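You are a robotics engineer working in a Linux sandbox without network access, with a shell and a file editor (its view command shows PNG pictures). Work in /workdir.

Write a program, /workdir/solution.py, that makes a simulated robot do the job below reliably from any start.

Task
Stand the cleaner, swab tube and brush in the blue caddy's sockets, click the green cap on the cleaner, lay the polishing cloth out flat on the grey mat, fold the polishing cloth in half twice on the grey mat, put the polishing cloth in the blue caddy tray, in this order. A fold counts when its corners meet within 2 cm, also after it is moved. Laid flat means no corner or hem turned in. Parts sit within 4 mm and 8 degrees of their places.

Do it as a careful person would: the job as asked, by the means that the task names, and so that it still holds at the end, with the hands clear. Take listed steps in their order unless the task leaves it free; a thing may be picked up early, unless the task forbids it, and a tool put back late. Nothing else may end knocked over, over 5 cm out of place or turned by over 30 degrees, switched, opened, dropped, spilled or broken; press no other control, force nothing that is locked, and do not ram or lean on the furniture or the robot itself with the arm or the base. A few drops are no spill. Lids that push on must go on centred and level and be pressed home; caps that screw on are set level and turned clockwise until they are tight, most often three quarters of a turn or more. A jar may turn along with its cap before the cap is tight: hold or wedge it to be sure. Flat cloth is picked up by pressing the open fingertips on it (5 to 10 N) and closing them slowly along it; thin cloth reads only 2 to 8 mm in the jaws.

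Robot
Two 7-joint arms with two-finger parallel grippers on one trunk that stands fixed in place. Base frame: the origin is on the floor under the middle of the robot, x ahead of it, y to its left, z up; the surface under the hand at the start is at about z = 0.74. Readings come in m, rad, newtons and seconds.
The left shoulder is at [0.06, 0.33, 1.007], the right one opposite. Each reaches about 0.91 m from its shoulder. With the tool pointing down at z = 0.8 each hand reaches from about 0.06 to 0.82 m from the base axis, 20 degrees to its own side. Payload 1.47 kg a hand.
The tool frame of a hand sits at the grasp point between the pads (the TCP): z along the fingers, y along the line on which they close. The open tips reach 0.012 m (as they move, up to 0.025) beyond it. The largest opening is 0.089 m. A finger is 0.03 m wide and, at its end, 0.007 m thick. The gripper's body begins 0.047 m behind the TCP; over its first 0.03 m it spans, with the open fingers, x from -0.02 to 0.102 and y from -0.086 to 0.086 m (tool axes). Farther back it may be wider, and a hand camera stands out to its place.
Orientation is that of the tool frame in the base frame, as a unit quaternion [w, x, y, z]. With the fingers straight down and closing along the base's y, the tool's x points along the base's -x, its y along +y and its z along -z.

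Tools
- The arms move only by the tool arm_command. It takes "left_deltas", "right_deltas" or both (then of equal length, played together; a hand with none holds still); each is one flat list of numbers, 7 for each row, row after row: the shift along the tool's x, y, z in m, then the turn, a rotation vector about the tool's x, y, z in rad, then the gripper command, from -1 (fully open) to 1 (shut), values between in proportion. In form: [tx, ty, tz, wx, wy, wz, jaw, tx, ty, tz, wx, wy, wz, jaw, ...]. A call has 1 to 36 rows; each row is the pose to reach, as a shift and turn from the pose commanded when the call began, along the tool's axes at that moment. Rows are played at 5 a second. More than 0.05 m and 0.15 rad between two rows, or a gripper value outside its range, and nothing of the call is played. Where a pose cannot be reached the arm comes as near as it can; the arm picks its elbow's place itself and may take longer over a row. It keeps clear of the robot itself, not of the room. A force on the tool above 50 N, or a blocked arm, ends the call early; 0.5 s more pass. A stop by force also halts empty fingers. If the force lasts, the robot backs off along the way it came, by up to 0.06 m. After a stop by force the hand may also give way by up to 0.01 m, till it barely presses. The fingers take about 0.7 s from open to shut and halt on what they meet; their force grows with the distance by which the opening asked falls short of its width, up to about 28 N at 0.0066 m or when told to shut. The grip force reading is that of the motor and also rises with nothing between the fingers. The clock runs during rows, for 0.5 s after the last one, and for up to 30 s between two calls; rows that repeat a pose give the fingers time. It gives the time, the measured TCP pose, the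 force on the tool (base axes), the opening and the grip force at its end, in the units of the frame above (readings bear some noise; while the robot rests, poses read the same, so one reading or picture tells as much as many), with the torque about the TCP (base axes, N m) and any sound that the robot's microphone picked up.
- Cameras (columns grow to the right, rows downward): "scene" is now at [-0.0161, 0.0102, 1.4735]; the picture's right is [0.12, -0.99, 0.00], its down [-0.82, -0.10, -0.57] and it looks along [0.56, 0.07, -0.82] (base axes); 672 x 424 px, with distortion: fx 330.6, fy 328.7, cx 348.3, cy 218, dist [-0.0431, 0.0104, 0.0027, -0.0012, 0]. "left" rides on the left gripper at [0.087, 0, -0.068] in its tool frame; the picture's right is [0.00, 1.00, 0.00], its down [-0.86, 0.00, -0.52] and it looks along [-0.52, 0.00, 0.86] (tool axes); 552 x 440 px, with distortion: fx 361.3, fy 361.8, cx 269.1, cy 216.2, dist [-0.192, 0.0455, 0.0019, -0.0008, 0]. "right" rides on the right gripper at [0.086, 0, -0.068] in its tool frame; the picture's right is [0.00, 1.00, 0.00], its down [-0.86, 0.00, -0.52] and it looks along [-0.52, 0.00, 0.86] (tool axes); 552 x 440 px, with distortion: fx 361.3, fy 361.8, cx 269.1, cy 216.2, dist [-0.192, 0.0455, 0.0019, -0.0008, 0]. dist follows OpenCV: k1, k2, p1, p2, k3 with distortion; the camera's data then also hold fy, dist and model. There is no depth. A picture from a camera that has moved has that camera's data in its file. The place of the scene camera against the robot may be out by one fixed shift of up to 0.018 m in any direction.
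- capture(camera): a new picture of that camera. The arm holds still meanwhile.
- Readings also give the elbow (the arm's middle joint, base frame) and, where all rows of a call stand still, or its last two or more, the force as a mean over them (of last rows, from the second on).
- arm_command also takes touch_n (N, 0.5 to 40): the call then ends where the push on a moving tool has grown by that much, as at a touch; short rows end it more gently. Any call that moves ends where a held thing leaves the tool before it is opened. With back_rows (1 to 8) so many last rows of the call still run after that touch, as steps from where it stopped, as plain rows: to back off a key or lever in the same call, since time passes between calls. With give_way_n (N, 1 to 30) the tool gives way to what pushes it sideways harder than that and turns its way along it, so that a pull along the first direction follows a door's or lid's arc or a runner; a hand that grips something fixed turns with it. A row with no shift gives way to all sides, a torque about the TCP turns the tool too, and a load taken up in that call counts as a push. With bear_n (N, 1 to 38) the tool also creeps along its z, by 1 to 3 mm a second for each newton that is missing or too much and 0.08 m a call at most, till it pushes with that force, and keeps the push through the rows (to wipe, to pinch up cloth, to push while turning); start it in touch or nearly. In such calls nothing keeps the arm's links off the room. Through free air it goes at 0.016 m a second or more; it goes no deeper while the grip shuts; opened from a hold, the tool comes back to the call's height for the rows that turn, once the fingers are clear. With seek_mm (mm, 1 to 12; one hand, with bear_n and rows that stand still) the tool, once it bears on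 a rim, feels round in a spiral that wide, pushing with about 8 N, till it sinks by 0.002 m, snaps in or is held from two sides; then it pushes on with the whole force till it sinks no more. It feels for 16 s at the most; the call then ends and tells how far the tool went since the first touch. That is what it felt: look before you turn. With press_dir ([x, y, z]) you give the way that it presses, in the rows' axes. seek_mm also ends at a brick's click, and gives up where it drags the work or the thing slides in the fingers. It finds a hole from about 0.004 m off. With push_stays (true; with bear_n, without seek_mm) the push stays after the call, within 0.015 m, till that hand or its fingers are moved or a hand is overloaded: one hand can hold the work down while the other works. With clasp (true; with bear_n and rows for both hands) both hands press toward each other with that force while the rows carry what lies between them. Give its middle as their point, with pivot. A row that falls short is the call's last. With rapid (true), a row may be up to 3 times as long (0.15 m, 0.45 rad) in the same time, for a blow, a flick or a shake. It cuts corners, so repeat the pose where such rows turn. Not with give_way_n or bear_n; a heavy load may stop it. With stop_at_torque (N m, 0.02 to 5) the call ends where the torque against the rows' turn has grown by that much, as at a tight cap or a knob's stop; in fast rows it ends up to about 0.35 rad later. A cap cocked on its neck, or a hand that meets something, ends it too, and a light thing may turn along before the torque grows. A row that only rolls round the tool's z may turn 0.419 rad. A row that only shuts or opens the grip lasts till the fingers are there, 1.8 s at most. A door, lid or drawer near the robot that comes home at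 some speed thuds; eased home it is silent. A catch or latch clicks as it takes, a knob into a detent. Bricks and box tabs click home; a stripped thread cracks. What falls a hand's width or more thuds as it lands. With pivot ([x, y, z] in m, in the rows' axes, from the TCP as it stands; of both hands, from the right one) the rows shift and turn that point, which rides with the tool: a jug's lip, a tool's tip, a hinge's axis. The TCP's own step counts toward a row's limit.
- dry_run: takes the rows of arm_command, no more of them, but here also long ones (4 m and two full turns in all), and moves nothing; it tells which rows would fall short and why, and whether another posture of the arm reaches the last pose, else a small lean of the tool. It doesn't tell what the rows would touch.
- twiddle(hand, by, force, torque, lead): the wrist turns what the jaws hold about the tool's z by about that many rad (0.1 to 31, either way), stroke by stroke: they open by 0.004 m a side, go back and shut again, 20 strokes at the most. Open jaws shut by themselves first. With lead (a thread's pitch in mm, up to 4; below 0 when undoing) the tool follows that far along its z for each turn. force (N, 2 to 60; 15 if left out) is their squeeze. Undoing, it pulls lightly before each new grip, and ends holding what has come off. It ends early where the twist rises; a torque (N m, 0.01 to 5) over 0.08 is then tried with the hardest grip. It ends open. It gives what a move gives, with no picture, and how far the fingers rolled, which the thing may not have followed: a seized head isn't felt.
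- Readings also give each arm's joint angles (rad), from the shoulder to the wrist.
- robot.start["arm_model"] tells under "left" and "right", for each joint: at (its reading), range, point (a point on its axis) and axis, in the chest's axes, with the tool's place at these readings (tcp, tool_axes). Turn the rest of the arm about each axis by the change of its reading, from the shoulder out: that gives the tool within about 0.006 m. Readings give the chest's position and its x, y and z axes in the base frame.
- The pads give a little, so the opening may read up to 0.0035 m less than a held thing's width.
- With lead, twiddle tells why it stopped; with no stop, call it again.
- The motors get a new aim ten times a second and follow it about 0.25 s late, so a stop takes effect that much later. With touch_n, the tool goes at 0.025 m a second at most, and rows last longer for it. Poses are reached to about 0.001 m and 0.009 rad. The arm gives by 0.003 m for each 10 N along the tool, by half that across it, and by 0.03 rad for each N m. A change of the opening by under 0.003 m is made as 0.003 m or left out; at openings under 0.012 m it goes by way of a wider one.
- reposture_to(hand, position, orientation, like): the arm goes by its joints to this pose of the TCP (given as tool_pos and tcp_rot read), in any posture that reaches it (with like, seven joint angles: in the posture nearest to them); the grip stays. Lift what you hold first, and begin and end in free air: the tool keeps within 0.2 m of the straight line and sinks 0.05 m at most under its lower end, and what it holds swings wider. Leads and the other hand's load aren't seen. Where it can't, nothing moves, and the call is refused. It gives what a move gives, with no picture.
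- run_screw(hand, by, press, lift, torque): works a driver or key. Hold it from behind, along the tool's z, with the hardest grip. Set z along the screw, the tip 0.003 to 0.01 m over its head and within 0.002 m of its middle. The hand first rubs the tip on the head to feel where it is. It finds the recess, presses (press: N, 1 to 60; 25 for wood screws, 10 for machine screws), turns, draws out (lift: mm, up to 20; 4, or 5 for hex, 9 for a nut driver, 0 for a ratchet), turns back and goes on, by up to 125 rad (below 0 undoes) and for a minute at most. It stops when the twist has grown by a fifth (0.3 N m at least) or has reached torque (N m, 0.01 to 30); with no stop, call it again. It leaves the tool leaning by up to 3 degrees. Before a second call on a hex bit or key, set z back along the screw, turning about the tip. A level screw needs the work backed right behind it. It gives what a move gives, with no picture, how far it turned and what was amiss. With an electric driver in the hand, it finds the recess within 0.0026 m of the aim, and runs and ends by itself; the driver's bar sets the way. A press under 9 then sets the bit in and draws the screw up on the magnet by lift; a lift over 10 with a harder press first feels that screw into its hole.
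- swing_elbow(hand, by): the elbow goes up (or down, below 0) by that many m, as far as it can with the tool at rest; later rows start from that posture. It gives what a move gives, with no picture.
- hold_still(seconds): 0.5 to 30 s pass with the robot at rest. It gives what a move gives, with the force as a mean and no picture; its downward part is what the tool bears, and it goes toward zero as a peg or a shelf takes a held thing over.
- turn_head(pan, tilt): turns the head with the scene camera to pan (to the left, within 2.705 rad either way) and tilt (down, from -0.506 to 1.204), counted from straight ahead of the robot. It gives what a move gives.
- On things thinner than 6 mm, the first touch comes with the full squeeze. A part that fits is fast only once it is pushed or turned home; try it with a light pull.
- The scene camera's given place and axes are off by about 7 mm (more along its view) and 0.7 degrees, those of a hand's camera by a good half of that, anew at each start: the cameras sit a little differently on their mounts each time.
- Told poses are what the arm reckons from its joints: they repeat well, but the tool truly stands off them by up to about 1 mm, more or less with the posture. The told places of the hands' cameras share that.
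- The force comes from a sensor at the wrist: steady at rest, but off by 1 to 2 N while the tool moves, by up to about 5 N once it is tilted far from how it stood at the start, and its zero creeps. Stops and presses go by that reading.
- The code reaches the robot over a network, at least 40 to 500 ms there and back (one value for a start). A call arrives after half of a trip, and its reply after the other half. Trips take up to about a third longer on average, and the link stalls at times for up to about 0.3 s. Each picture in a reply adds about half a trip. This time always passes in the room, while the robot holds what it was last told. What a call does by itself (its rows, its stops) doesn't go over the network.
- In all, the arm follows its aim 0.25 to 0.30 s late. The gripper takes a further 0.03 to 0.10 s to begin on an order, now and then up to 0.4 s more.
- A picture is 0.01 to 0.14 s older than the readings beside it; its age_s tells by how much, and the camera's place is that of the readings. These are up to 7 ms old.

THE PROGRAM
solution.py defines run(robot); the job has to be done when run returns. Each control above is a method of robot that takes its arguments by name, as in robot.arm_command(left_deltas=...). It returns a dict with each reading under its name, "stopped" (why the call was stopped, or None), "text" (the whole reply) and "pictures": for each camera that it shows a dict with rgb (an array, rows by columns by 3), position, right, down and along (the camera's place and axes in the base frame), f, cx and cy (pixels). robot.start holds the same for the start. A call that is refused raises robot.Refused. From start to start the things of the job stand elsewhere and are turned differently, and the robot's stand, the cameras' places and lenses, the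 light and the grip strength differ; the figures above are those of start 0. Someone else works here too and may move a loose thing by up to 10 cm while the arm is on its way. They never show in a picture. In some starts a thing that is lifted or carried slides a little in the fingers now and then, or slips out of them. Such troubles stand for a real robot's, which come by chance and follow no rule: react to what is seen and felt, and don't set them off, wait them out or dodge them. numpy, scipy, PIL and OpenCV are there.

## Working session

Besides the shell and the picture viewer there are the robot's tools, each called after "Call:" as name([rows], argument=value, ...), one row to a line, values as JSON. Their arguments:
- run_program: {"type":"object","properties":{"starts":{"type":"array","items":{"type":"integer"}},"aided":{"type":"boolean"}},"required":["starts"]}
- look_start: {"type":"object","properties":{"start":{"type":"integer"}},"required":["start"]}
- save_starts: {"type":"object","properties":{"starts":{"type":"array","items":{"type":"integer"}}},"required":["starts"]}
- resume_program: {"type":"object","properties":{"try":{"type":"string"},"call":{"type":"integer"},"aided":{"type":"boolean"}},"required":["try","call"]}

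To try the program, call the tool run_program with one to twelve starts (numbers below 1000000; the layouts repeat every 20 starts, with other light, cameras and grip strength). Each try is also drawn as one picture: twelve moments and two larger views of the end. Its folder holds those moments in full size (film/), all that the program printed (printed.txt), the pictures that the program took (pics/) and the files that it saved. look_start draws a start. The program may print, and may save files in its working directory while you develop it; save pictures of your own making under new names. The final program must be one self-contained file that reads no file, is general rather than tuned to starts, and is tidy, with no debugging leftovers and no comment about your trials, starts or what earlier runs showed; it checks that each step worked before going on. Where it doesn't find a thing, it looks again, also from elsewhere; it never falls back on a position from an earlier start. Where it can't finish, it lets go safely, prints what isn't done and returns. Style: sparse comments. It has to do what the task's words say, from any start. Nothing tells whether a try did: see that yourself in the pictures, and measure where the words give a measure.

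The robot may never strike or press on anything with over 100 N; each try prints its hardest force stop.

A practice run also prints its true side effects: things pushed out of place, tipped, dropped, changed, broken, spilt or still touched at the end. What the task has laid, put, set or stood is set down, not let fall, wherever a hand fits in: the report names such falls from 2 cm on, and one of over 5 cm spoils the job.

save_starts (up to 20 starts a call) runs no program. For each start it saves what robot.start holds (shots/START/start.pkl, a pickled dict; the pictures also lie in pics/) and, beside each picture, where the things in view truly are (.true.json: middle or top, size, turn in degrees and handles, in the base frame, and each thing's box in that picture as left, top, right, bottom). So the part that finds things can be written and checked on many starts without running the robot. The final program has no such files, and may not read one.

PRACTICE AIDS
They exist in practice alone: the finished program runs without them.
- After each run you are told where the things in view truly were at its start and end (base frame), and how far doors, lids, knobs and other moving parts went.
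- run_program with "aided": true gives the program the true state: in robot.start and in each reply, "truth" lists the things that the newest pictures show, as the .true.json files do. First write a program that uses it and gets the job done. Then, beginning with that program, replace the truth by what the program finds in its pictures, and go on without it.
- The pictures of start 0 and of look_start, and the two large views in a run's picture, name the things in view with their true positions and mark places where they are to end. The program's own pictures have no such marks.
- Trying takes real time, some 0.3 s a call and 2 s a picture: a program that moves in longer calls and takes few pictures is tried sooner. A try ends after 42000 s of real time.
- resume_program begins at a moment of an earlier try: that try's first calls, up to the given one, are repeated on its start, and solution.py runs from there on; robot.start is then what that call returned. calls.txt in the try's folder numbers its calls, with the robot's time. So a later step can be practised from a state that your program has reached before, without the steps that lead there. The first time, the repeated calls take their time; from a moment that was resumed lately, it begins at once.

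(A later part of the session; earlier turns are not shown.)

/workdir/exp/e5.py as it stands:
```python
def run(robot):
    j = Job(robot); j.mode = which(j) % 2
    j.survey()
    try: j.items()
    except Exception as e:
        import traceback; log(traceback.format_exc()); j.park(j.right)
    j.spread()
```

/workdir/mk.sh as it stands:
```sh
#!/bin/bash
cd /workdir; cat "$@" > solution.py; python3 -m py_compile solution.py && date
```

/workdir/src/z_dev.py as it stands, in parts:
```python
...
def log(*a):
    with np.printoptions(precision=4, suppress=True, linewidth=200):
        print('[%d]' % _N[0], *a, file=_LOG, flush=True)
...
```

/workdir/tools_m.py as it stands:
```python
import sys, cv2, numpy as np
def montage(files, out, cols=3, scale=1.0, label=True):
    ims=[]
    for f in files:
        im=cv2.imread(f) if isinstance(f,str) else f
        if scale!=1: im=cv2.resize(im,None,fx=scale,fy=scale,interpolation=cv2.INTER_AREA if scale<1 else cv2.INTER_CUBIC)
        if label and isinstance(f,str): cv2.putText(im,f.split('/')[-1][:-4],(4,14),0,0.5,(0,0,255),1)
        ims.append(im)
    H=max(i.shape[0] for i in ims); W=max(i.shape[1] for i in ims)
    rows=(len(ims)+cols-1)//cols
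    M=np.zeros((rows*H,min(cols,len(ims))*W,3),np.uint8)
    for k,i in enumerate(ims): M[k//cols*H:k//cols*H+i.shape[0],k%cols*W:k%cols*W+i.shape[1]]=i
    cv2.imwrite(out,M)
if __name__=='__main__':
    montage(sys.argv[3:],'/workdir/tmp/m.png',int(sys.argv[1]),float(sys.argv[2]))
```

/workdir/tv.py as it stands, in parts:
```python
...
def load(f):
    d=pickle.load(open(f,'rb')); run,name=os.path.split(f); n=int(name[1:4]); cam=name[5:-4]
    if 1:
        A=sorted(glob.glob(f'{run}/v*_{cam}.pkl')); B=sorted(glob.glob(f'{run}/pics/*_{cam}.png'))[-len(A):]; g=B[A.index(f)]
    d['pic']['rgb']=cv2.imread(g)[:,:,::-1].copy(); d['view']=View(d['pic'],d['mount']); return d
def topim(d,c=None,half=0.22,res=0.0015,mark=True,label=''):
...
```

Call:
run_program(starts=[0,1,2,4,5,7,8,18], aided=true)

```text
start 0: the program ran to its end; ended at 275 s after 144 calls; force stops 0; side effects: none; picture: runs/006_start0/film.png
truly, at the start (base frame, m): screen cleaner middle [0.37, -0.151, 0.791], turned -142.0 degrees; swab tube middle [0.369, -0.209, 0.779], turned -95.0 degrees; dust brush middle [0.379, -0.258, 0.79], turned -109.0 degrees; cleaner cap middle [0.378, -0.349, 0.754], turned -97.0 degrees; polishing cloth middle [0.536, 0.263, 0.756], its own corners [[0.495, 0.224, 0.741], [0.555, 0.179, 0.755], [0.592, 0.328, 0.743], [0.468, 0.287, 0.741]], 27% lying open; grey mat top [0.52, 0.04, 0.74], turned -90.0 degrees; blue caddy tray top [0.525, -0.265, 0.744], turned -90.0 degrees; cleaning caddy middle [0.553, -0.265, 0.756], turned -90.0 degrees; bench supply middle [0.546, -0.53, 0.81], turned -90.0 degrees
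truly, at the end (base frame, m): screen cleaner middle [0.652, -0.197, 0.795], turned 131.0 degrees; swab tube middle [0.652, -0.266, 0.783], turned -104.0 degrees; dust brush middle [0.653, -0.328, 0.794], turned -100.0 degrees; cleaner cap middle [0.325, -0.363, 0.754], turned -97.0 degrees; polishing cloth middle [0.406, 0.021, 0.747], its own corners [[0.496, -0.017, 0.744], [0.34, 0.211, 0.759], [0.55, 0.034, 0.75], [0.446, -0.121, 0.748]], 46% lying open; grey mat top [0.52, 0.04, 0.74], turned -90.0 degrees; blue caddy tray top [0.524, -0.263, 0.744], turned -90.0 degrees; cleaning caddy middle [0.552, -0.263, 0.756], turned -90.0 degrees; bench supply middle [0.546, -0.53, 0.81], turned -90.0 degrees; red test lead middle [0.38, -0.566, 0.743]; black test lead middle [0.275, -0.566, 0.743]

start 1: the program ran to its end; ended at 247 s after 137 calls; force stops 0; side effects: none; picture: runs/006_start1/film.png
truly, at the start (base frame, m): screen cleaner middle [0.389, -0.086, 0.791], turned -120.0 degrees; swab tube middle [0.371, -0.373, 0.779], turned -76.0 degrees; dust brush middle [0.379, -0.426, 0.79], turned -94.0 degrees; cleaner cap middle [0.375, -0.236, 0.754], turned -48.0 degrees; polishing cloth middle [0.466, 0.209, 0.756], its own corners [[0.438, 0.166, 0.741], [0.502, 0.13, 0.755], [0.538, 0.319, 0.741], [0.4, 0.211, 0.743]], 27% lying open; grey mat top [0.52, -0.01, 0.74], turned -90.0 degrees; blue caddy tray top [0.525, -0.315, 0.744], turned -90.0 degrees; cleaning caddy middle [0.553, -0.315, 0.756], turned -90.0 degrees; dead battery middle [0.416, 0.388, 0.742], turned -90.0 degrees; smartphone cover middle [0.435, 0.47, 0.744], turned -90.0 degrees
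truly, at the end (base frame, m): screen cleaner middle [0.653, -0.25, 0.795], turned -124.0 degrees; swab tube middle [0.653, -0.319, 0.783], turned -87.0 degrees; dust brush middle [0.653, -0.382, 0.794], turned -100.0 degrees; cleaner cap middle [0.653, -0.25, 0.837], turned -40.0 degrees; polishing cloth middle [0.397, -0.018, 0.752], its own corners [[0.357, 0.173, 0.741], [0.382, -0.063, 0.757], [0.458, -0.18, 0.741], [0.358, -0.082, 0.754]], 24% lying open; grey mat top [0.52, -0.01, 0.74], turned -90.0 degrees; blue caddy tray top [0.526, -0.315, 0.744], turned -90.0 degrees; cleaning caddy middle [0.554, -0.316, 0.756], turned -90.0 degrees; bench supply middle [0.546, -0.58, 0.81], turned -90.0 degrees; red test lead middle [0.38, -0.616, 0.743]; black test lead middle [0.275, -0.616, 0.743]

start 2: the program ran to its end; ended at 250 s after 141 calls; force stops 0; side effects: none; picture: runs/006_start2/film.png
truly, at the start (base frame, m): screen cleaner middle [0.334, -0.077, 0.791], turned -174.0 degrees; swab tube middle [0.319, 0.025, 0.779], turned 59.0 degrees; dust brush middle [0.353, -0.272, 0.79], turned -119.0 degrees; cleaner cap middle [0.386, -0.149, 0.754], turned 160.0 degrees; polishing cloth middle [0.481, 0.357, 0.756], its own corners [[0.452, 0.328, 0.741], [0.505, 0.28, 0.752], [0.574, 0.447, 0.741], [0.433, 0.388, 0.741]], 25% lying open; grey mat top [0.52, 0.14, 0.74], turned -90.0 degrees; blue caddy tray top [0.525, -0.165, 0.744], turned -90.0 degrees; cleaning caddy middle [0.553, -0.165, 0.756], turned -90.0 degrees; bench supply middle [0.546, -0.43, 0.81], turned -90.0 degrees; dead battery middle [0.416, 0.538, 0.742], turned -90.0 degrees; red test lead middle [0.38, -0.466, 0.743]
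truly, at the end (base frame, m): screen cleaner middle [0.653, -0.098, 0.795], turned -156.0 degrees; swab tube middle [0.654, -0.168, 0.783], turned 31.0 degrees; dust brush middle [0.653, -0.23, 0.794], turned -118.0 degrees; cleaner cap middle [0.653, -0.098, 0.838], turned 161.0 degrees; polishing cloth middle [0.535, 0.321, 0.747], its own corners [[0.576, 0.151, 0.741], [0.53, 0.251, 0.746], [0.546, 0.397, 0.759], [0.497, 0.257, 0.752]], 37% lying open; grey mat top [0.52, 0.14, 0.74], turned -90.0 degrees; blue caddy tray top [0.526, -0.164, 0.744], turned -90.0 degrees; cleaning caddy middle [0.554, -0.164, 0.756], turned -90.0 degrees; bench supply middle [0.546, -0.43, 0.81], turned -90.0 degrees; red test lead middle [0.38, -0.466, 0.743]; black test lead middle [0.275, -0.466, 0.743]

start 4: the program ran to its end; ended at 245 s after 144 calls; force stops 0; side effects: none; picture: runs/006_start4/film.png
truly, at the start (base frame, m): screen cleaner middle [0.359, -0.248, 0.791], turned 18.0 degrees; swab tube middle [0.356, -0.167, 0.779], turned -74.0 degrees; dust brush middle [0.331, -0.349, 0.79], turned -80.0 degrees; cleaner cap middle [0.369, -0.304, 0.754], turned 9.0 degrees; polishing cloth middle [0.563, 0.293, 0.757], its own corners [[0.515, 0.271, 0.741], [0.558, 0.207, 0.742], [0.631, 0.341, 0.741], [0.507, 0.336, 0.741]], 25% lying open; grey mat top [0.52, 0.04, 0.74], turned -90.0 degrees; blue caddy tray top [0.525, -0.265, 0.744], turned -90.0 degrees; cleaning caddy middle [0.553, -0.265, 0.756], turned -90.0 degrees; bench supply middle [0.546, -0.53, 0.81], turned -90.0 degrees; dead battery middle [0.416, 0.438, 0.742], turned -90.0 degrees; red test lead middle [0.38, -0.566, 0.743]; black test lead middle [0.275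, -0.566, 0.743]; smartphone cover middle [0.435, 0.52, 0.744], turned -90.0 degrees
truly, at the end (base frame, m): screen cleaner middle [0.653, -0.198, 0.795], turned 93.0 degrees; swab tube middle [0.654, -0.268, 0.783], turned -82.0 degrees; cleaner cap middle [0.653, -0.198, 0.837], turned 5.0 degrees; polishing cloth middle [0.534, 0.239, 0.745], its own corners [[0.629, 0.064, 0.741], [0.392, 0.23, 0.741], [0.514, 0.29, 0.751], [0.444, 0.159, 0.741]], 50% lying open; grey mat top [0.52, 0.04, 0.74], turned -90.0 degrees; blue caddy tray top [0.526, -0.264, 0.744], turned -90.0 degrees; cleaning caddy middle [0.554, -0.264, 0.756], turned -90.0 degrees; dead battery middle [0.416, 0.438, 0.742], turned -90.0 degrees

start 5: the program ran to its end; ended at 253 s after 143 calls; force stops 0; side effects: none; picture: runs/006_start5/film.png
truly, at the start (base frame, m): screen cleaner middle [0.325, -0.28, 0.791], turned -158.0 degrees; swab tube middle [0.302, -0.218, 0.779], turned -124.0 degrees; dust brush middle [0.33, -0.348, 0.79], turned -97.0 degrees; cleaner cap middle [0.314, -0.416, 0.754], turned 96.0 degrees; polishing cloth middle [0.446, 0.241, 0.756], its own corners [[0.394, 0.224, 0.741], [0.415, 0.157, 0.748], [0.576, 0.285, 0.741], [0.393, 0.288, 0.741]], 29% lying open; grey mat top [0.47, -0.01, 0.74], turned -90.0 degrees; blue caddy tray top [0.475, -0.315, 0.744], turned -90.0 degrees; cleaning caddy middle [0.503, -0.315, 0.756], turned -90.0 degrees; bench supply middle [0.496, -0.58, 0.81], turned -90.0 degrees; red test lead middle [0.33, -0.616, 0.743]
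truly, at the end (base frame, m): screen cleaner middle [0.604, -0.247, 0.795], turned -85.0 degrees; swab tube middle [0.604, -0.316, 0.783], turned -127.0 degrees; dust brush middle [0.605, -0.379, 0.794], turned -101.0 degrees; cleaner cap middle [0.604, -0.247, 0.837], turned 104.0 degrees; polishing cloth middle [0.486, 0.103, 0.745], its own corners [[0.493, 0.319, 0.741], [0.422, 0.096, 0.741], [0.58, -0.083, 0.745], [0.372, 0.083, 0.741]], 48% lying open; grey mat top [0.47, -0.01, 0.74], turned -90.0 degrees; blue caddy tray top [0.476, -0.314, 0.744], turned -90.0 degrees; cleaning caddy middle [0.504, -0.314, 0.756], turned -90.0 degrees; bench supply middle [0.496, -0.58, 0.81], turned -90.0 degrees; red test lead middle [0.33, -0.616, 0.743]; black test lead middle [0.225, -0.616, 0.743]

start 7: the program ran to its end; ended at 239 s after 134 calls; force stops 0; side effects: none; picture: runs/006_start7/film.png
truly, at the start (base frame, m): screen cleaner middle [0.435, -0.113, 0.791], turned -132.0 degrees; swab tube middle [0.382, -0.188, 0.779], turned -85.0 degrees; dust brush middle [0.441, -0.308, 0.79], turned -93.0 degrees; cleaner cap middle [0.435, -0.177, 0.754], turned -52.0 degrees; polishing cloth middle [0.584, 0.313, 0.757], its own corners [[0.542, 0.283, 0.741], [0.589, 0.221, 0.754], [0.686, 0.385, 0.741], [0.533, 0.351, 0.749]], 26% lying open; grey mat top [0.57, 0.09, 0.74], turned -90.0 degrees; blue caddy tray top [0.575, -0.215, 0.744], turned -90.0 degrees; cleaning caddy middle [0.603, -0.215, 0.756], turned -90.0 degrees; dead battery middle [0.466, 0.488, 0.742], turned -90.0 degrees; bench supply middle [0.596, -0.48, 0.81], turned -90.0 degrees; smartphone cover middle [0.485, 0.57, 0.744], turned -90.0 degrees
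truly, at the end (base frame, m): screen cleaner middle [0.704, -0.146, 0.795], turned 149.0 degrees; swab tube middle [0.704, -0.215, 0.783], turned 171.0 degrees; dust brush middle [0.705, -0.278, 0.794], turned -96.0 degrees; cleaner cap middle [0.704, -0.146, 0.837], turned -48.0 degrees; polishing cloth middle [0.582, 0.291, 0.747], its own corners [[0.704, 0.131, 0.746], [0.474, 0.228, 0.741], [0.591, 0.344, 0.753], [0.473, 0.237, 0.746]], 44% lying open; grey mat top [0.57, 0.09, 0.74], turned -90.0 degrees; blue caddy tray top [0.576, -0.213, 0.744], turned -90.0 degrees; cleaning caddy middle [0.604, -0.213, 0.756], turned -90.0 degrees; bench supply middle [0.596, -0.48, 0.81], turned -90.0 degrees; black test lead middle [0.325, -0.516, 0.743]; red test lead middle [0.43, -0.516, 0.743]

start 8: the program ran to its end; ended at 257 s after 134 calls; force stops 0; side effects: none; picture: runs/006_start8/film.png
truly, at the start (base frame, m): screen cleaner middle [0.36, -0.214, 0.791], turned -105.0 degrees; swab tube middle [0.37, -0.386, 0.779], turned -115.0 degrees; dust brush middle [0.391, -0.314, 0.79], turned -104.0 degrees; cleaner cap middle [0.335, -0.276, 0.754], turned -22.0 degrees; polishing cloth middle [0.533, 0.274, 0.757], its own corners [[0.48, 0.249, 0.741], [0.52, 0.183, 0.76], [0.663, 0.321, 0.741], [0.492, 0.326, 0.759]], 28% lying open; grey mat top [0.52, 0.04, 0.74], turned -90.0 degrees; blue caddy tray top [0.525, -0.265, 0.744], turned -90.0 degrees; cleaning caddy middle [0.553, -0.265, 0.756], turned -90.0 degrees; dead battery middle [0.416, 0.438, 0.742], turned -90.0 degrees; bench supply middle [0.546, -0.53, 0.81], turned -90.0 degrees
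truly, at the end (base frame, m): screen cleaner middle [0.654, -0.197, 0.795], turned -162.0 degrees; swab tube middle [0.654, -0.266, 0.783], turned -116.0 degrees; dust brush middle [0.655, -0.329, 0.794], turned -146.0 degrees; cleaner cap middle [0.654, -0.197, 0.837], turned -31.0 degrees; polishing cloth middle [0.508, 0.236, 0.747], its own corners [[0.438, 0.061, 0.741], [0.499, 0.161, 0.745], [0.56, 0.305, 0.746], [0.524, 0.184, 0.756]], 37% lying open; grey mat top [0.52, 0.04, 0.74], turned -90.0 degrees; blue caddy tray top [0.526, -0.264, 0.744], turned -89.0 degrees; cleaning caddy middle [0.554, -0.264, 0.756], turned -89.0 degrees; bench supply middle [0.546, -0.53, 0.81], turned -90.0 degrees; red test lead middle [0.38, -0.566, 0.743]; black test lead middle [0.275, -0.566, 0.743]

start 18: the program ran to its end; ended at 281 s after 147 calls; force stops 0; side effects: none; picture: runs/006_start18/film.png
truly, at the start (base frame, m): screen cleaner middle [0.438, -0.236, 0.791], turned 112.0 degrees; swab tube middle [0.461, -0.131, 0.779], turned 27.0 degrees; dust brush middle [0.444, -0.293, 0.79], turned -79.0 degrees; cleaner cap middle [0.457, -0.349, 0.754], turned -131.0 degrees; polishing cloth middle [0.703, 0.346, 0.756], its own corners [[0.658, 0.314, 0.741], [0.714, 0.262, 0.747], [0.808, 0.425, 0.741], [0.655, 0.374, 0.741]], 27% lying open; grey mat top [0.62, 0.09, 0.74], turned -90.0 degrees; blue caddy tray top [0.625, -0.215, 0.744], turned -90.0 degrees; cleaning caddy middle [0.653, -0.215, 0.756], turned -90.0 degrees; bench supply middle [0.646, -0.48, 0.81], turned -90.0 degrees; black test lead middle [0.375, -0.516, 0.743]
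truly, at the end (base frame, m): polishing cloth middle [0.542, 0.096, 0.744], its own corners [[0.465, 0.279, 0.757], [0.708, 0.128, 0.741], [0.534, -0.109, 0.741], [0.597, 0.076, 0.743]], 62% lying open; grey mat top [0.62, 0.09, 0.74], turned -90.0 degrees; blue caddy tray top [0.625, -0.212, 0.744], turned -90.0 degrees; cleaning caddy middle [0.653, -0.212, 0.756], turned -90.0 degrees; dead battery middle [0.516, 0.488, 0.742], turned -90.0 degrees
```

```bash
cd /workdir; for r in runs/006_start*; do echo "== $r"; grep -v -E "^\[[0-9]*\]   " $r/log.txt | grep -v -E "END|PRESS|SOCKET|MAT|GRIP|SEAT" | sed 's/^\[[0-9]*\] //' | cut -c1-60 | tr '\n' ';'; echo; done
```

```text
== runs/006_start0
SEE area 0.0232 [];ANY;PINCH [0.0035];KITE 0.0035;SEE area 0.0284 [1];SINGLE 1;PINCH [0.0];SEE area 0.0291 [1];SINGLE 1;PINCH [0.0024];KITE 0.0024;SEE area 0.0356 [3];HEM [np.float64(0.07200000000000001), np.float64(0.058)];PINCH [0.0032];SPAN 0.3094042178122335 0.0019 0.0032;LAID 0.0019 0.0032;SEE area 0.0388 [];SEE area 0.0409 [];
== runs/006_start1
SEE area 0.0235 [];ANY;PINCH [0.0024];KITE 0.0024;SEE area 0.0376 [0];SINGLE 0;PINCH [0.0024];KITE 0.0024;SEE area 0.0370 [2];HEM [np.float64(0.08700000000000001), np.float64(0.1)];PINCH [0.0024];SPAN 0.3258011049705019 0.0024 0.0024;LAID 0.0024 0.0024;SEE area 0.0178 [2];SEE area 0.0185 [2];
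== runs/006_start18
SEE area 0.0239 [1];SINGLE 1;PINCH [0.0028];KITE 0.0028;SEE area 0.0267 [0];PINCH [0.0];SEE area 0.0287 [0];SINGLE 0;PINCH [0.0028];KITE 0.0028;SEE area 0.0381 [2];HEM [np.float64(0.082), np.float64(0.123)];PINCH [0.0024];SPAN 0.3225372226580988 0.0028 0.0024;LAID 0.0024 0.0024;SEE area 0.0522 [2, 1];PINCH [0.0];SEE area 0.0445 [1];
== runs/006_start2
SEE area 0.0218 [];ANY;PINCH [0.0019];KITE 0.0019;SEE area 0.0366 [0, 2];SINGLE 0;PINCH [0.0024];KITE 0.0024;SEE area 0.0301 [];SEE area 0.0353 [];ANY;PINCH [0.0032];KITE 0.0032;SEE area 0.0322 [];ANY;PINCH [0.0];SEE area 0.0322 [];
== runs/006_start4
SEE area 0.0216 [];ANY;PINCH [0.0032];KITE 0.0032;SEE area 0.0291 [0];SINGLE 0;PINCH [0.002];KITE 0.002;SEE area 0.0304 [];SEE area 0.0340 [];ANY;PINCH [0.0032];KITE 0.0032;SEE area 0.0437 [3, 0, 1];PAIR [0.3968 0.2345] [0.6307 0.0643];PINCH [0.0, 0.0024];SEE area 0.0429 [3, 1];
== runs/006_start5
SEE area 0.0245 [];ANY;PINCH [0.0023];KITE 0.0023;SEE area 0.0295 [0, 2];SINGLE 0;PINCH [0.0023];KITE 0.0023;SEE area 0.0344 [];SEE area 0.0380 [];ANY;PINCH [0.0023];KITE 0.0023;SEE area 0.0401 [];ANY;PINCH [0.0027];KITE 0.0027;SEE area 0.0407 [3];
== runs/006_start7
SEE area 0.0231 [];ANY;PINCH [0.0033];KITE 0.0033;SEE area 0.0304 [0];SINGLE 0;PINCH [0.0024];KITE 0.0024;SEE area 0.0340 [];SEE area 0.0366 [];ANY;PINCH [0.0036];KITE 0.0036;SEE area 0.0382 [];
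== runs/006_start8
SEE area 0.0243 [];ANY;PINCH [0.0027];KITE 0.0027;SEE area 0.0296 [1];SINGLE 1;PINCH [0.0017];KITE 0.0017;SEE area 0.0189 [];SEE area 0.0188 [];ANY;PINCH [0.0048];KITE 0.0048;SEE area 0.0309 [0];
```

```bash
cd /workdir
cat > tc.py <<'EOF'
import sys,re
from tv import *
def seen(run):
    out=[]
    for l in open(run+'/log.txt'):
        m=re.match(r'\[(\d+)\] SEE',l)
        if m: out+=glob.glob(f'{run}/v{int(m.group(1)):03d}_*.pkl')
    return out
if __name__=='__main__':
    cols=int(sys.argv[1]); half=float(sys.argv[2]); res=float(sys.argv[3]); first=int(sys.argv[4]); ims=[]
    for r in sys.argv[5:]:
        row=[topim(load(f),None,half,res,label=f.split('start')[-1][:-4]) for f in seen(r)[first:first+cols]]
        ims+=row+[np.zeros((2,2,3),np.uint8)]*(cols-len(row))
    montage(ims,'/workdir/tmp/m.png',cols)
EOF
python3 tc.py 5 0.23 0.0018 1 runs/006_start{0,1,18,2,4,5,7}; grep -h -E "MAT|SOCKET|SEAT|GRIP" runs/006_start{0,18}/log.txt | cut -c1-150; grep -h PRESS runs/006_start1/log.txt | cut -c1-420
```

```text
[19] MAT [0.5195 0.0401] 0.73910780135863 0.003233728380268649 [ 0.0002 -0.0038  0.0062 -0.0038  0.0123 -0.0081] [-0.0039 -0.0017  0.0058 -0.0078 -0.0
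[29] GRIP screen cleaner 0.0336 0.0
[33] SOCKET screen cleaner [0.1279 0.0655]
[37] SEAT screen cleaner 0.0040999999999999925
[48] GRIP swab tube 0.0275 0.0
[52] SOCKET swab tube [0.1277 0.0007]
[56] SEAT swab tube 0.0040999999999999925
[67] GRIP dust brush 0.0221 0.0
[71] SOCKET dust brush [ 0.1268 -0.0634]
[75] SEAT dust brush 0.032299999999999995
[86] GRIP cleaner cap 0.0 0.0
[94] SEAT cleaner cap 0.10060000000000002
[19] MAT [0.6207 0.0904] 0.741972202461337 -0.009239136376336995 [-0.0013  0.0012 -0.0068  0.0078  0.0053 -0.0017] [ 0.0014 -0.0021 -0.0042  0.0015 -0
[29] GRIP screen cleaner 0.0336 0.1
[33] SOCKET screen cleaner [0.1298 0.0649]
[37] SEAT screen cleaner 0.03080000000000005
[48] GRIP swab tube 0.028 0.0
[52] SOCKET swab tube [ 0.1268 -0.0005]
[56] SEAT swab tube 0.027200000000000002
[67] GRIP dust brush 0.022 0.0
[71] SOCKET dust brush [ 0.126  -0.0636]
[75] SEAT dust brush 0.0045000000000000595
[86] GRIP cleaner cap 0.0288 0.1
[94] SEAT cleaner cap 0.09250000000000003
[96] PRESS 0.07610000000000006 "-0.023, 1.63, 0.014, 0.929, 0.131]\nright_elbow: [0.2579, -0.3011, 1.227]\nright joints allow a turn about the tool's z of: [3.491, -3.665]\nchest position: [-0.0008, 0.0004, 1.0068]\nchest axes: [[1.0, 0.0, 0.0008], [0.0, 1.0, -0.0002], [-0.0008, 0.0002, 1.0]]\nhead pan, tilt: [-0.15, 0.967]\nheard: snap" ['stopped', 'text', 'time', 'left_tool_pos', 'left_tcp_rot', 'left_force', 'left
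```

View /workdir/tmp/m.png

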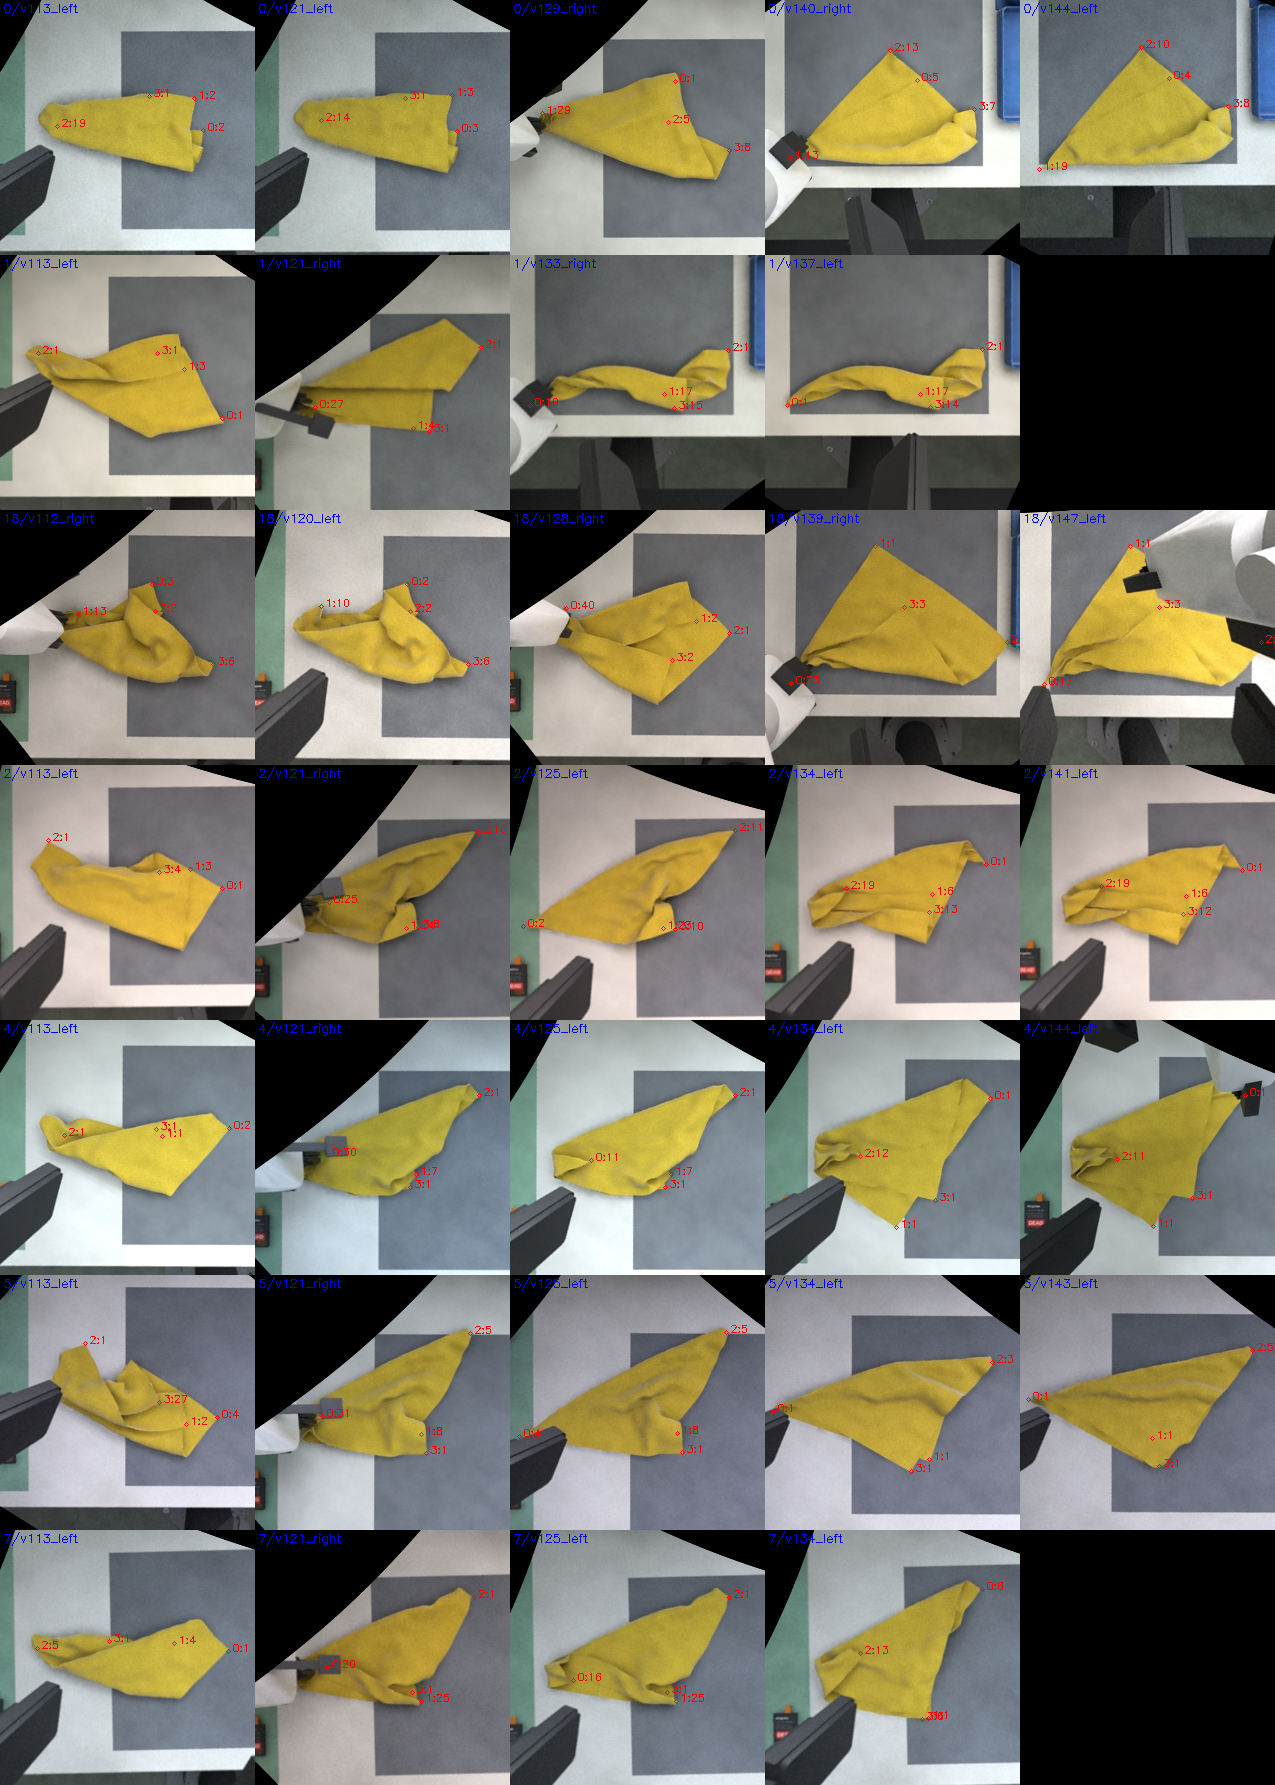

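```bash
cd /workdir; ls; wc -l src/* exp/*
```

```text
__pycache__
exp
mk.sh
pics
runs
shots
solution.py
src
start0
tc.py
tmp
tools_k.py
tools_m.py
tools_v.py
tv.py
  223 src/a_core.py
  100 src/b_mat.py
   34 src/c_caddy.py
   64 src/c_cloth_see.py
   32 src/z_dev.py
   78 exp/base0.py
   22 exp/e1.py
   22 exp/e2.py
   20 exp/e3.py
   13 exp/e4.py
    7 exp/e5.py
   26 exp/lib1.py
  155 exp/lib2.py
  796 total
```

```bash
cd /workdir; cat src/a_core.py
```

```text
"""Pack the cleaning caddy: stand the three items in their sockets, cap the cleaner,
spread the polishing cloth on the mat, fold it twice and put it in the tray."""
import cv2
import numpy as np
from scipy import ndimage
from scipy.optimize import least_squares
from scipy.spatial.transform import Rotation

OPEN = 0.0888
UP = np.array([0.0, 0.0, 1.0])


class Unfinished(Exception):
    pass


def unit(v):
    return v / max(np.linalg.norm(v), 1e-9)


def heading(angle):
    return np.array([np.cos(angle), np.sin(angle)])


def bearing(v):
    return float(np.arctan2(v[1], v[0]))


def perp(v):
    return np.array([-v[1], v[0]])


def nearest_turn(angle, to, period=2 * np.pi):
    return (angle - to + period / 2) % period - period / 2 + to


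def lifted(xy, z):
    xy = np.asarray(xy, float)[..., :2]
    return np.concatenate([xy, np.full(xy.shape[:-1] + (1,), z)], -1)


def attitude(yaw, tilt=(0.0, 0.0)):
    """Tool axes for fingers down, turned by yaw, then swung towards the level vector tilt."""
    swing = Rotation.from_rotvec([tilt[1], -tilt[0], 0.0])
    return (swing * Rotation.from_euler("yz", [np.pi, yaw])).as_matrix()


def tip_reach(gap):
    """How far the fingertips stand beyond the TCP at this opening."""
    return float(np.interp(gap, [0, 0.015, 0.03, 0.05, 0.07, OPEN],
                           [0.0245, 0.0252, 0.0248, 0.0228, 0.0187, 0.0124]))


# ---------------------------------------------------------------- cameras

class View:
    """A picture with its camera model; mount is a correction (shift, turn) in camera axes."""

    def __init__(self, picture, mount=np.zeros(6)):
        self.picture = picture
        self.rgb = np.asarray(picture["rgb"], np.uint8)
        axes = Rotation.from_matrix(np.array([picture[k] for k in ("right", "down", "along")]).T)
        self.origin = np.asarray(picture["position"], float) + axes.apply(mount[:3])
        self.axes = (axes * Rotation.from_rotvec(mount[3:])).as_matrix()
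        self.focal = np.array([picture["f"], picture.get("fy", picture["f"])])
        self.centre = np.array([picture["cx"], picture["cy"]])
        self.dist = np.asarray(picture.get("dist", np.zeros(5)), float)

    def _distort(self, n):
        k1, k2, p1, p2, k3 = self.dist
        x, y = n[..., 0], n[..., 1]
        r = x * x + y * y
        gain = 1 + r * (k1 + r * (k2 + r * k3))
        return np.stack([x * gain + 2 * p1 * x * y + p2 * (r + 2 * x * x),
                         y * gain + p1 * (r + 2 * y * y) + 2 * p2 * x * y], -1)

    def project(self, points):
        local = (np.asarray(points, float) - self.origin) @ self.axes
        n = np.clip(local[..., :2] / np.maximum(local[..., 2:], 1e-4), -1.6, 1.6)
        return self._distort(n) * self.focal + self.centre

    def rays(self, pixels):
        seen = (np.asarray(pixels, float) - self.centre) / self.focal
        n = seen.copy()
        for _ in range(15):
            n = n + seen - self._distort(n)
        return lifted(n, 1.0) @ self.axes.T

    def on_plane(self, pixels, z):
        rays = self.rays(pixels)
        return self.origin + rays * (z - self.origin[2]) / np.minimum(rays[..., 2:], -1e-3)

    def sample(self, image, points, outside=0):
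        pixels = self.project(points).astype(np.float32)
        values = cv2.remap(image, pixels.reshape(-1, pixels.shape[-2], 2), None, cv2.INTER_LINEAR,
                           borderValue=(outside,) * 4)
        return values.reshape(pixels.shape[:-1] + image.shape[2:])


# ---------------------------------------------------------------- arms

class Hand:
    """One arm. A pose is [x, y, z, yaw, tilt x, tilt y, opening]."""

    def __init__(self, rig, name):
        self.rig, self.name = rig, name
        self.side = 1 if name == "left" else -1
        self.shoulder = np.array([0.06, 0.33 * self.side, 1.007])
        self.mount = np.zeros(6)
        self.gap = self.width if self.width > 0.01 else 0.0

    def read(self, what):
        return np.array(self.rig.state[f"{self.name}_{what}"], float)

    @property
    def position(self):
        return self.read("tool_pos")

    @property
    def width(self):
        return float(self.read("grip_width"))

    @property
    def axes(self):
        return Rotation.from_quat(np.roll(self.read("tcp_rot"), -1)).as_matrix()

    @property
    def pose(self):
        axes = self.axes
        tilt = unit(axes[:2, 2]) * np.arccos(np.clip(-axes[2, 2], -1, 1))
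        upright = attitude(0.0) @ attitude(0.0, tilt).T @ axes
        # The wrist joint's reading tells which whole turn the yaw is in.
        rough = self.easy_yaw(self.position) + self.side * self.read("joint angles")[6]
        return np.r_[self.position, nearest_turn(bearing(-upright[:, 0]), rough), tilt, self.gap]

    def easy_yaw(self, xy):
        """The yaw in the middle of the wrist's travel."""
        return bearing(np.asarray(xy)[:2] - self.shoulder[:2]) + self.side * np.pi

    def at(self, base=None, xy=None, z=None, yaw=None, tilt=None, gap=None):
        pose = np.array(self.pose if base is None else base, float)
        for where, value in ((slice(0, 2), xy), (2, z), (3, yaw), (slice(4, 6), tilt), (6, gap)):
            if value is not None:
                pose[where] = np.asarray(value)[:2] if isinstance(where, slice) else value
        return pose

    def stretch(self, pose):
        """Distance from the shoulder to the wrist at this pose."""
        along = attitude(pose[3], pose[4:6])[:, 2]
        arm = pose[:3] - 0.247 * along - self.shoulder
        height = arm @ along
        return np.hypot(height, np.linalg.norm(arm - height * along) - 0.076)

    def leaned(self, pose, limit=0.62):
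        """The pose, with the fingers swung outwards as far as the reach asks for."""
        pose = np.array(pose, float)
        outwards = unit(pose[:2] - self.shoulder[:2])
        for _ in range(60):
            if self.stretch(pose) <= limit:
                break
            pose[4:6] += 0.02 * outwards
        return pose

    def go(self, *poses, **options):
        return self.rig.move({self: poses}, **options)

    def grip(self, gaps, **options):
        """Rows that stand still and only work the fingers."""
        self.gap = gaps[-1]
        rows = [v for gap in gaps for v in (0, 0, 0, 0, 0, 0, jaw_command(gap))]
        return self.rig.call("arm_command", **{self.name + "_deltas": rows}, **options)

    def look(self):
        return View(self.rig.call("capture", camera=self.name)["pictures"][self.name], self.mount)

    def viewpoint(self, target, height, yaw, slant=0.0):
        """A pose whose camera looks at target from this height, slant off the vertical."""
        tilt = heading(yaw) * (slant - 0.43)
        eye = np.asarray(target, float) + lifted(-heading(yaw) * height * np.tan(slant), height)
        return np.r_[eye - attitude(yaw, tilt) @ [0.087, 0.0, -0.068], yaw, tilt, OPEN]


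def jaw_command(gap):
    return float(np.clip(1 - 2 * gap / OPEN, -1, 1))


class Rig:
    def __init__(self, robot):
        self.robot = robot
        self.state = dict(robot.start)
        self.left, self.right = Hand(self, "left"), Hand(self, "right")
        self.hands = (self.left, self.right)

    def call(self, control, **arguments):
        reply = getattr(self.robot, control)(**arguments)
        self.state.update(reply)
        return reply

    def move(self, paths, step=0.04, **options):
        """Run the hands through their poses together. Returns None, or why they stopped."""
        hands = list(paths)
        knots = np.array([[hand.pose, *paths[hand]] for hand in hands]).swapaxes(0, 1)
        rows = []
        for a, b in zip(knots, knots[1:]):
            change = np.abs(b - a)
            count = max(np.linalg.norm(change[:, :3], axis=1).max() / step,
                        np.linalg.norm(change[:, 3:6], axis=1).max() / 0.125, change[:, 6].max() / 0.03)
            rows += list(np.linspace(a, b, max(int(np.ceil(count)), 1) + 1)[1:])
        for part in np.array_split(np.array(rows), -(-len(rows) // 36)):
            deltas = {}
            for hand, poses in zip(hands, part.swapaxes(0, 1)):
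                position, axes = hand.position, hand.axes
                deltas[hand.name + "_deltas"] = [float(v) for p in poses for v in (
                    *((p[:3] - position) @ axes),
                    *Rotation.from_matrix(axes.T @ attitude(p[3], p[4:6])).as_rotvec(), jaw_command(p[6]))]
                hand.gap = poses[-1, 6]
            reply = self.call("arm_command", **deltas, **options)
            if reply["stopped"]:
                return reply["stopped"]
            if "bear_n" not in options and any(np.linalg.norm(hand.position - pose[:3]) > 0.012
                                               for hand, pose in zip(hands, part[-1])):
                return "fell short"
        return None
```

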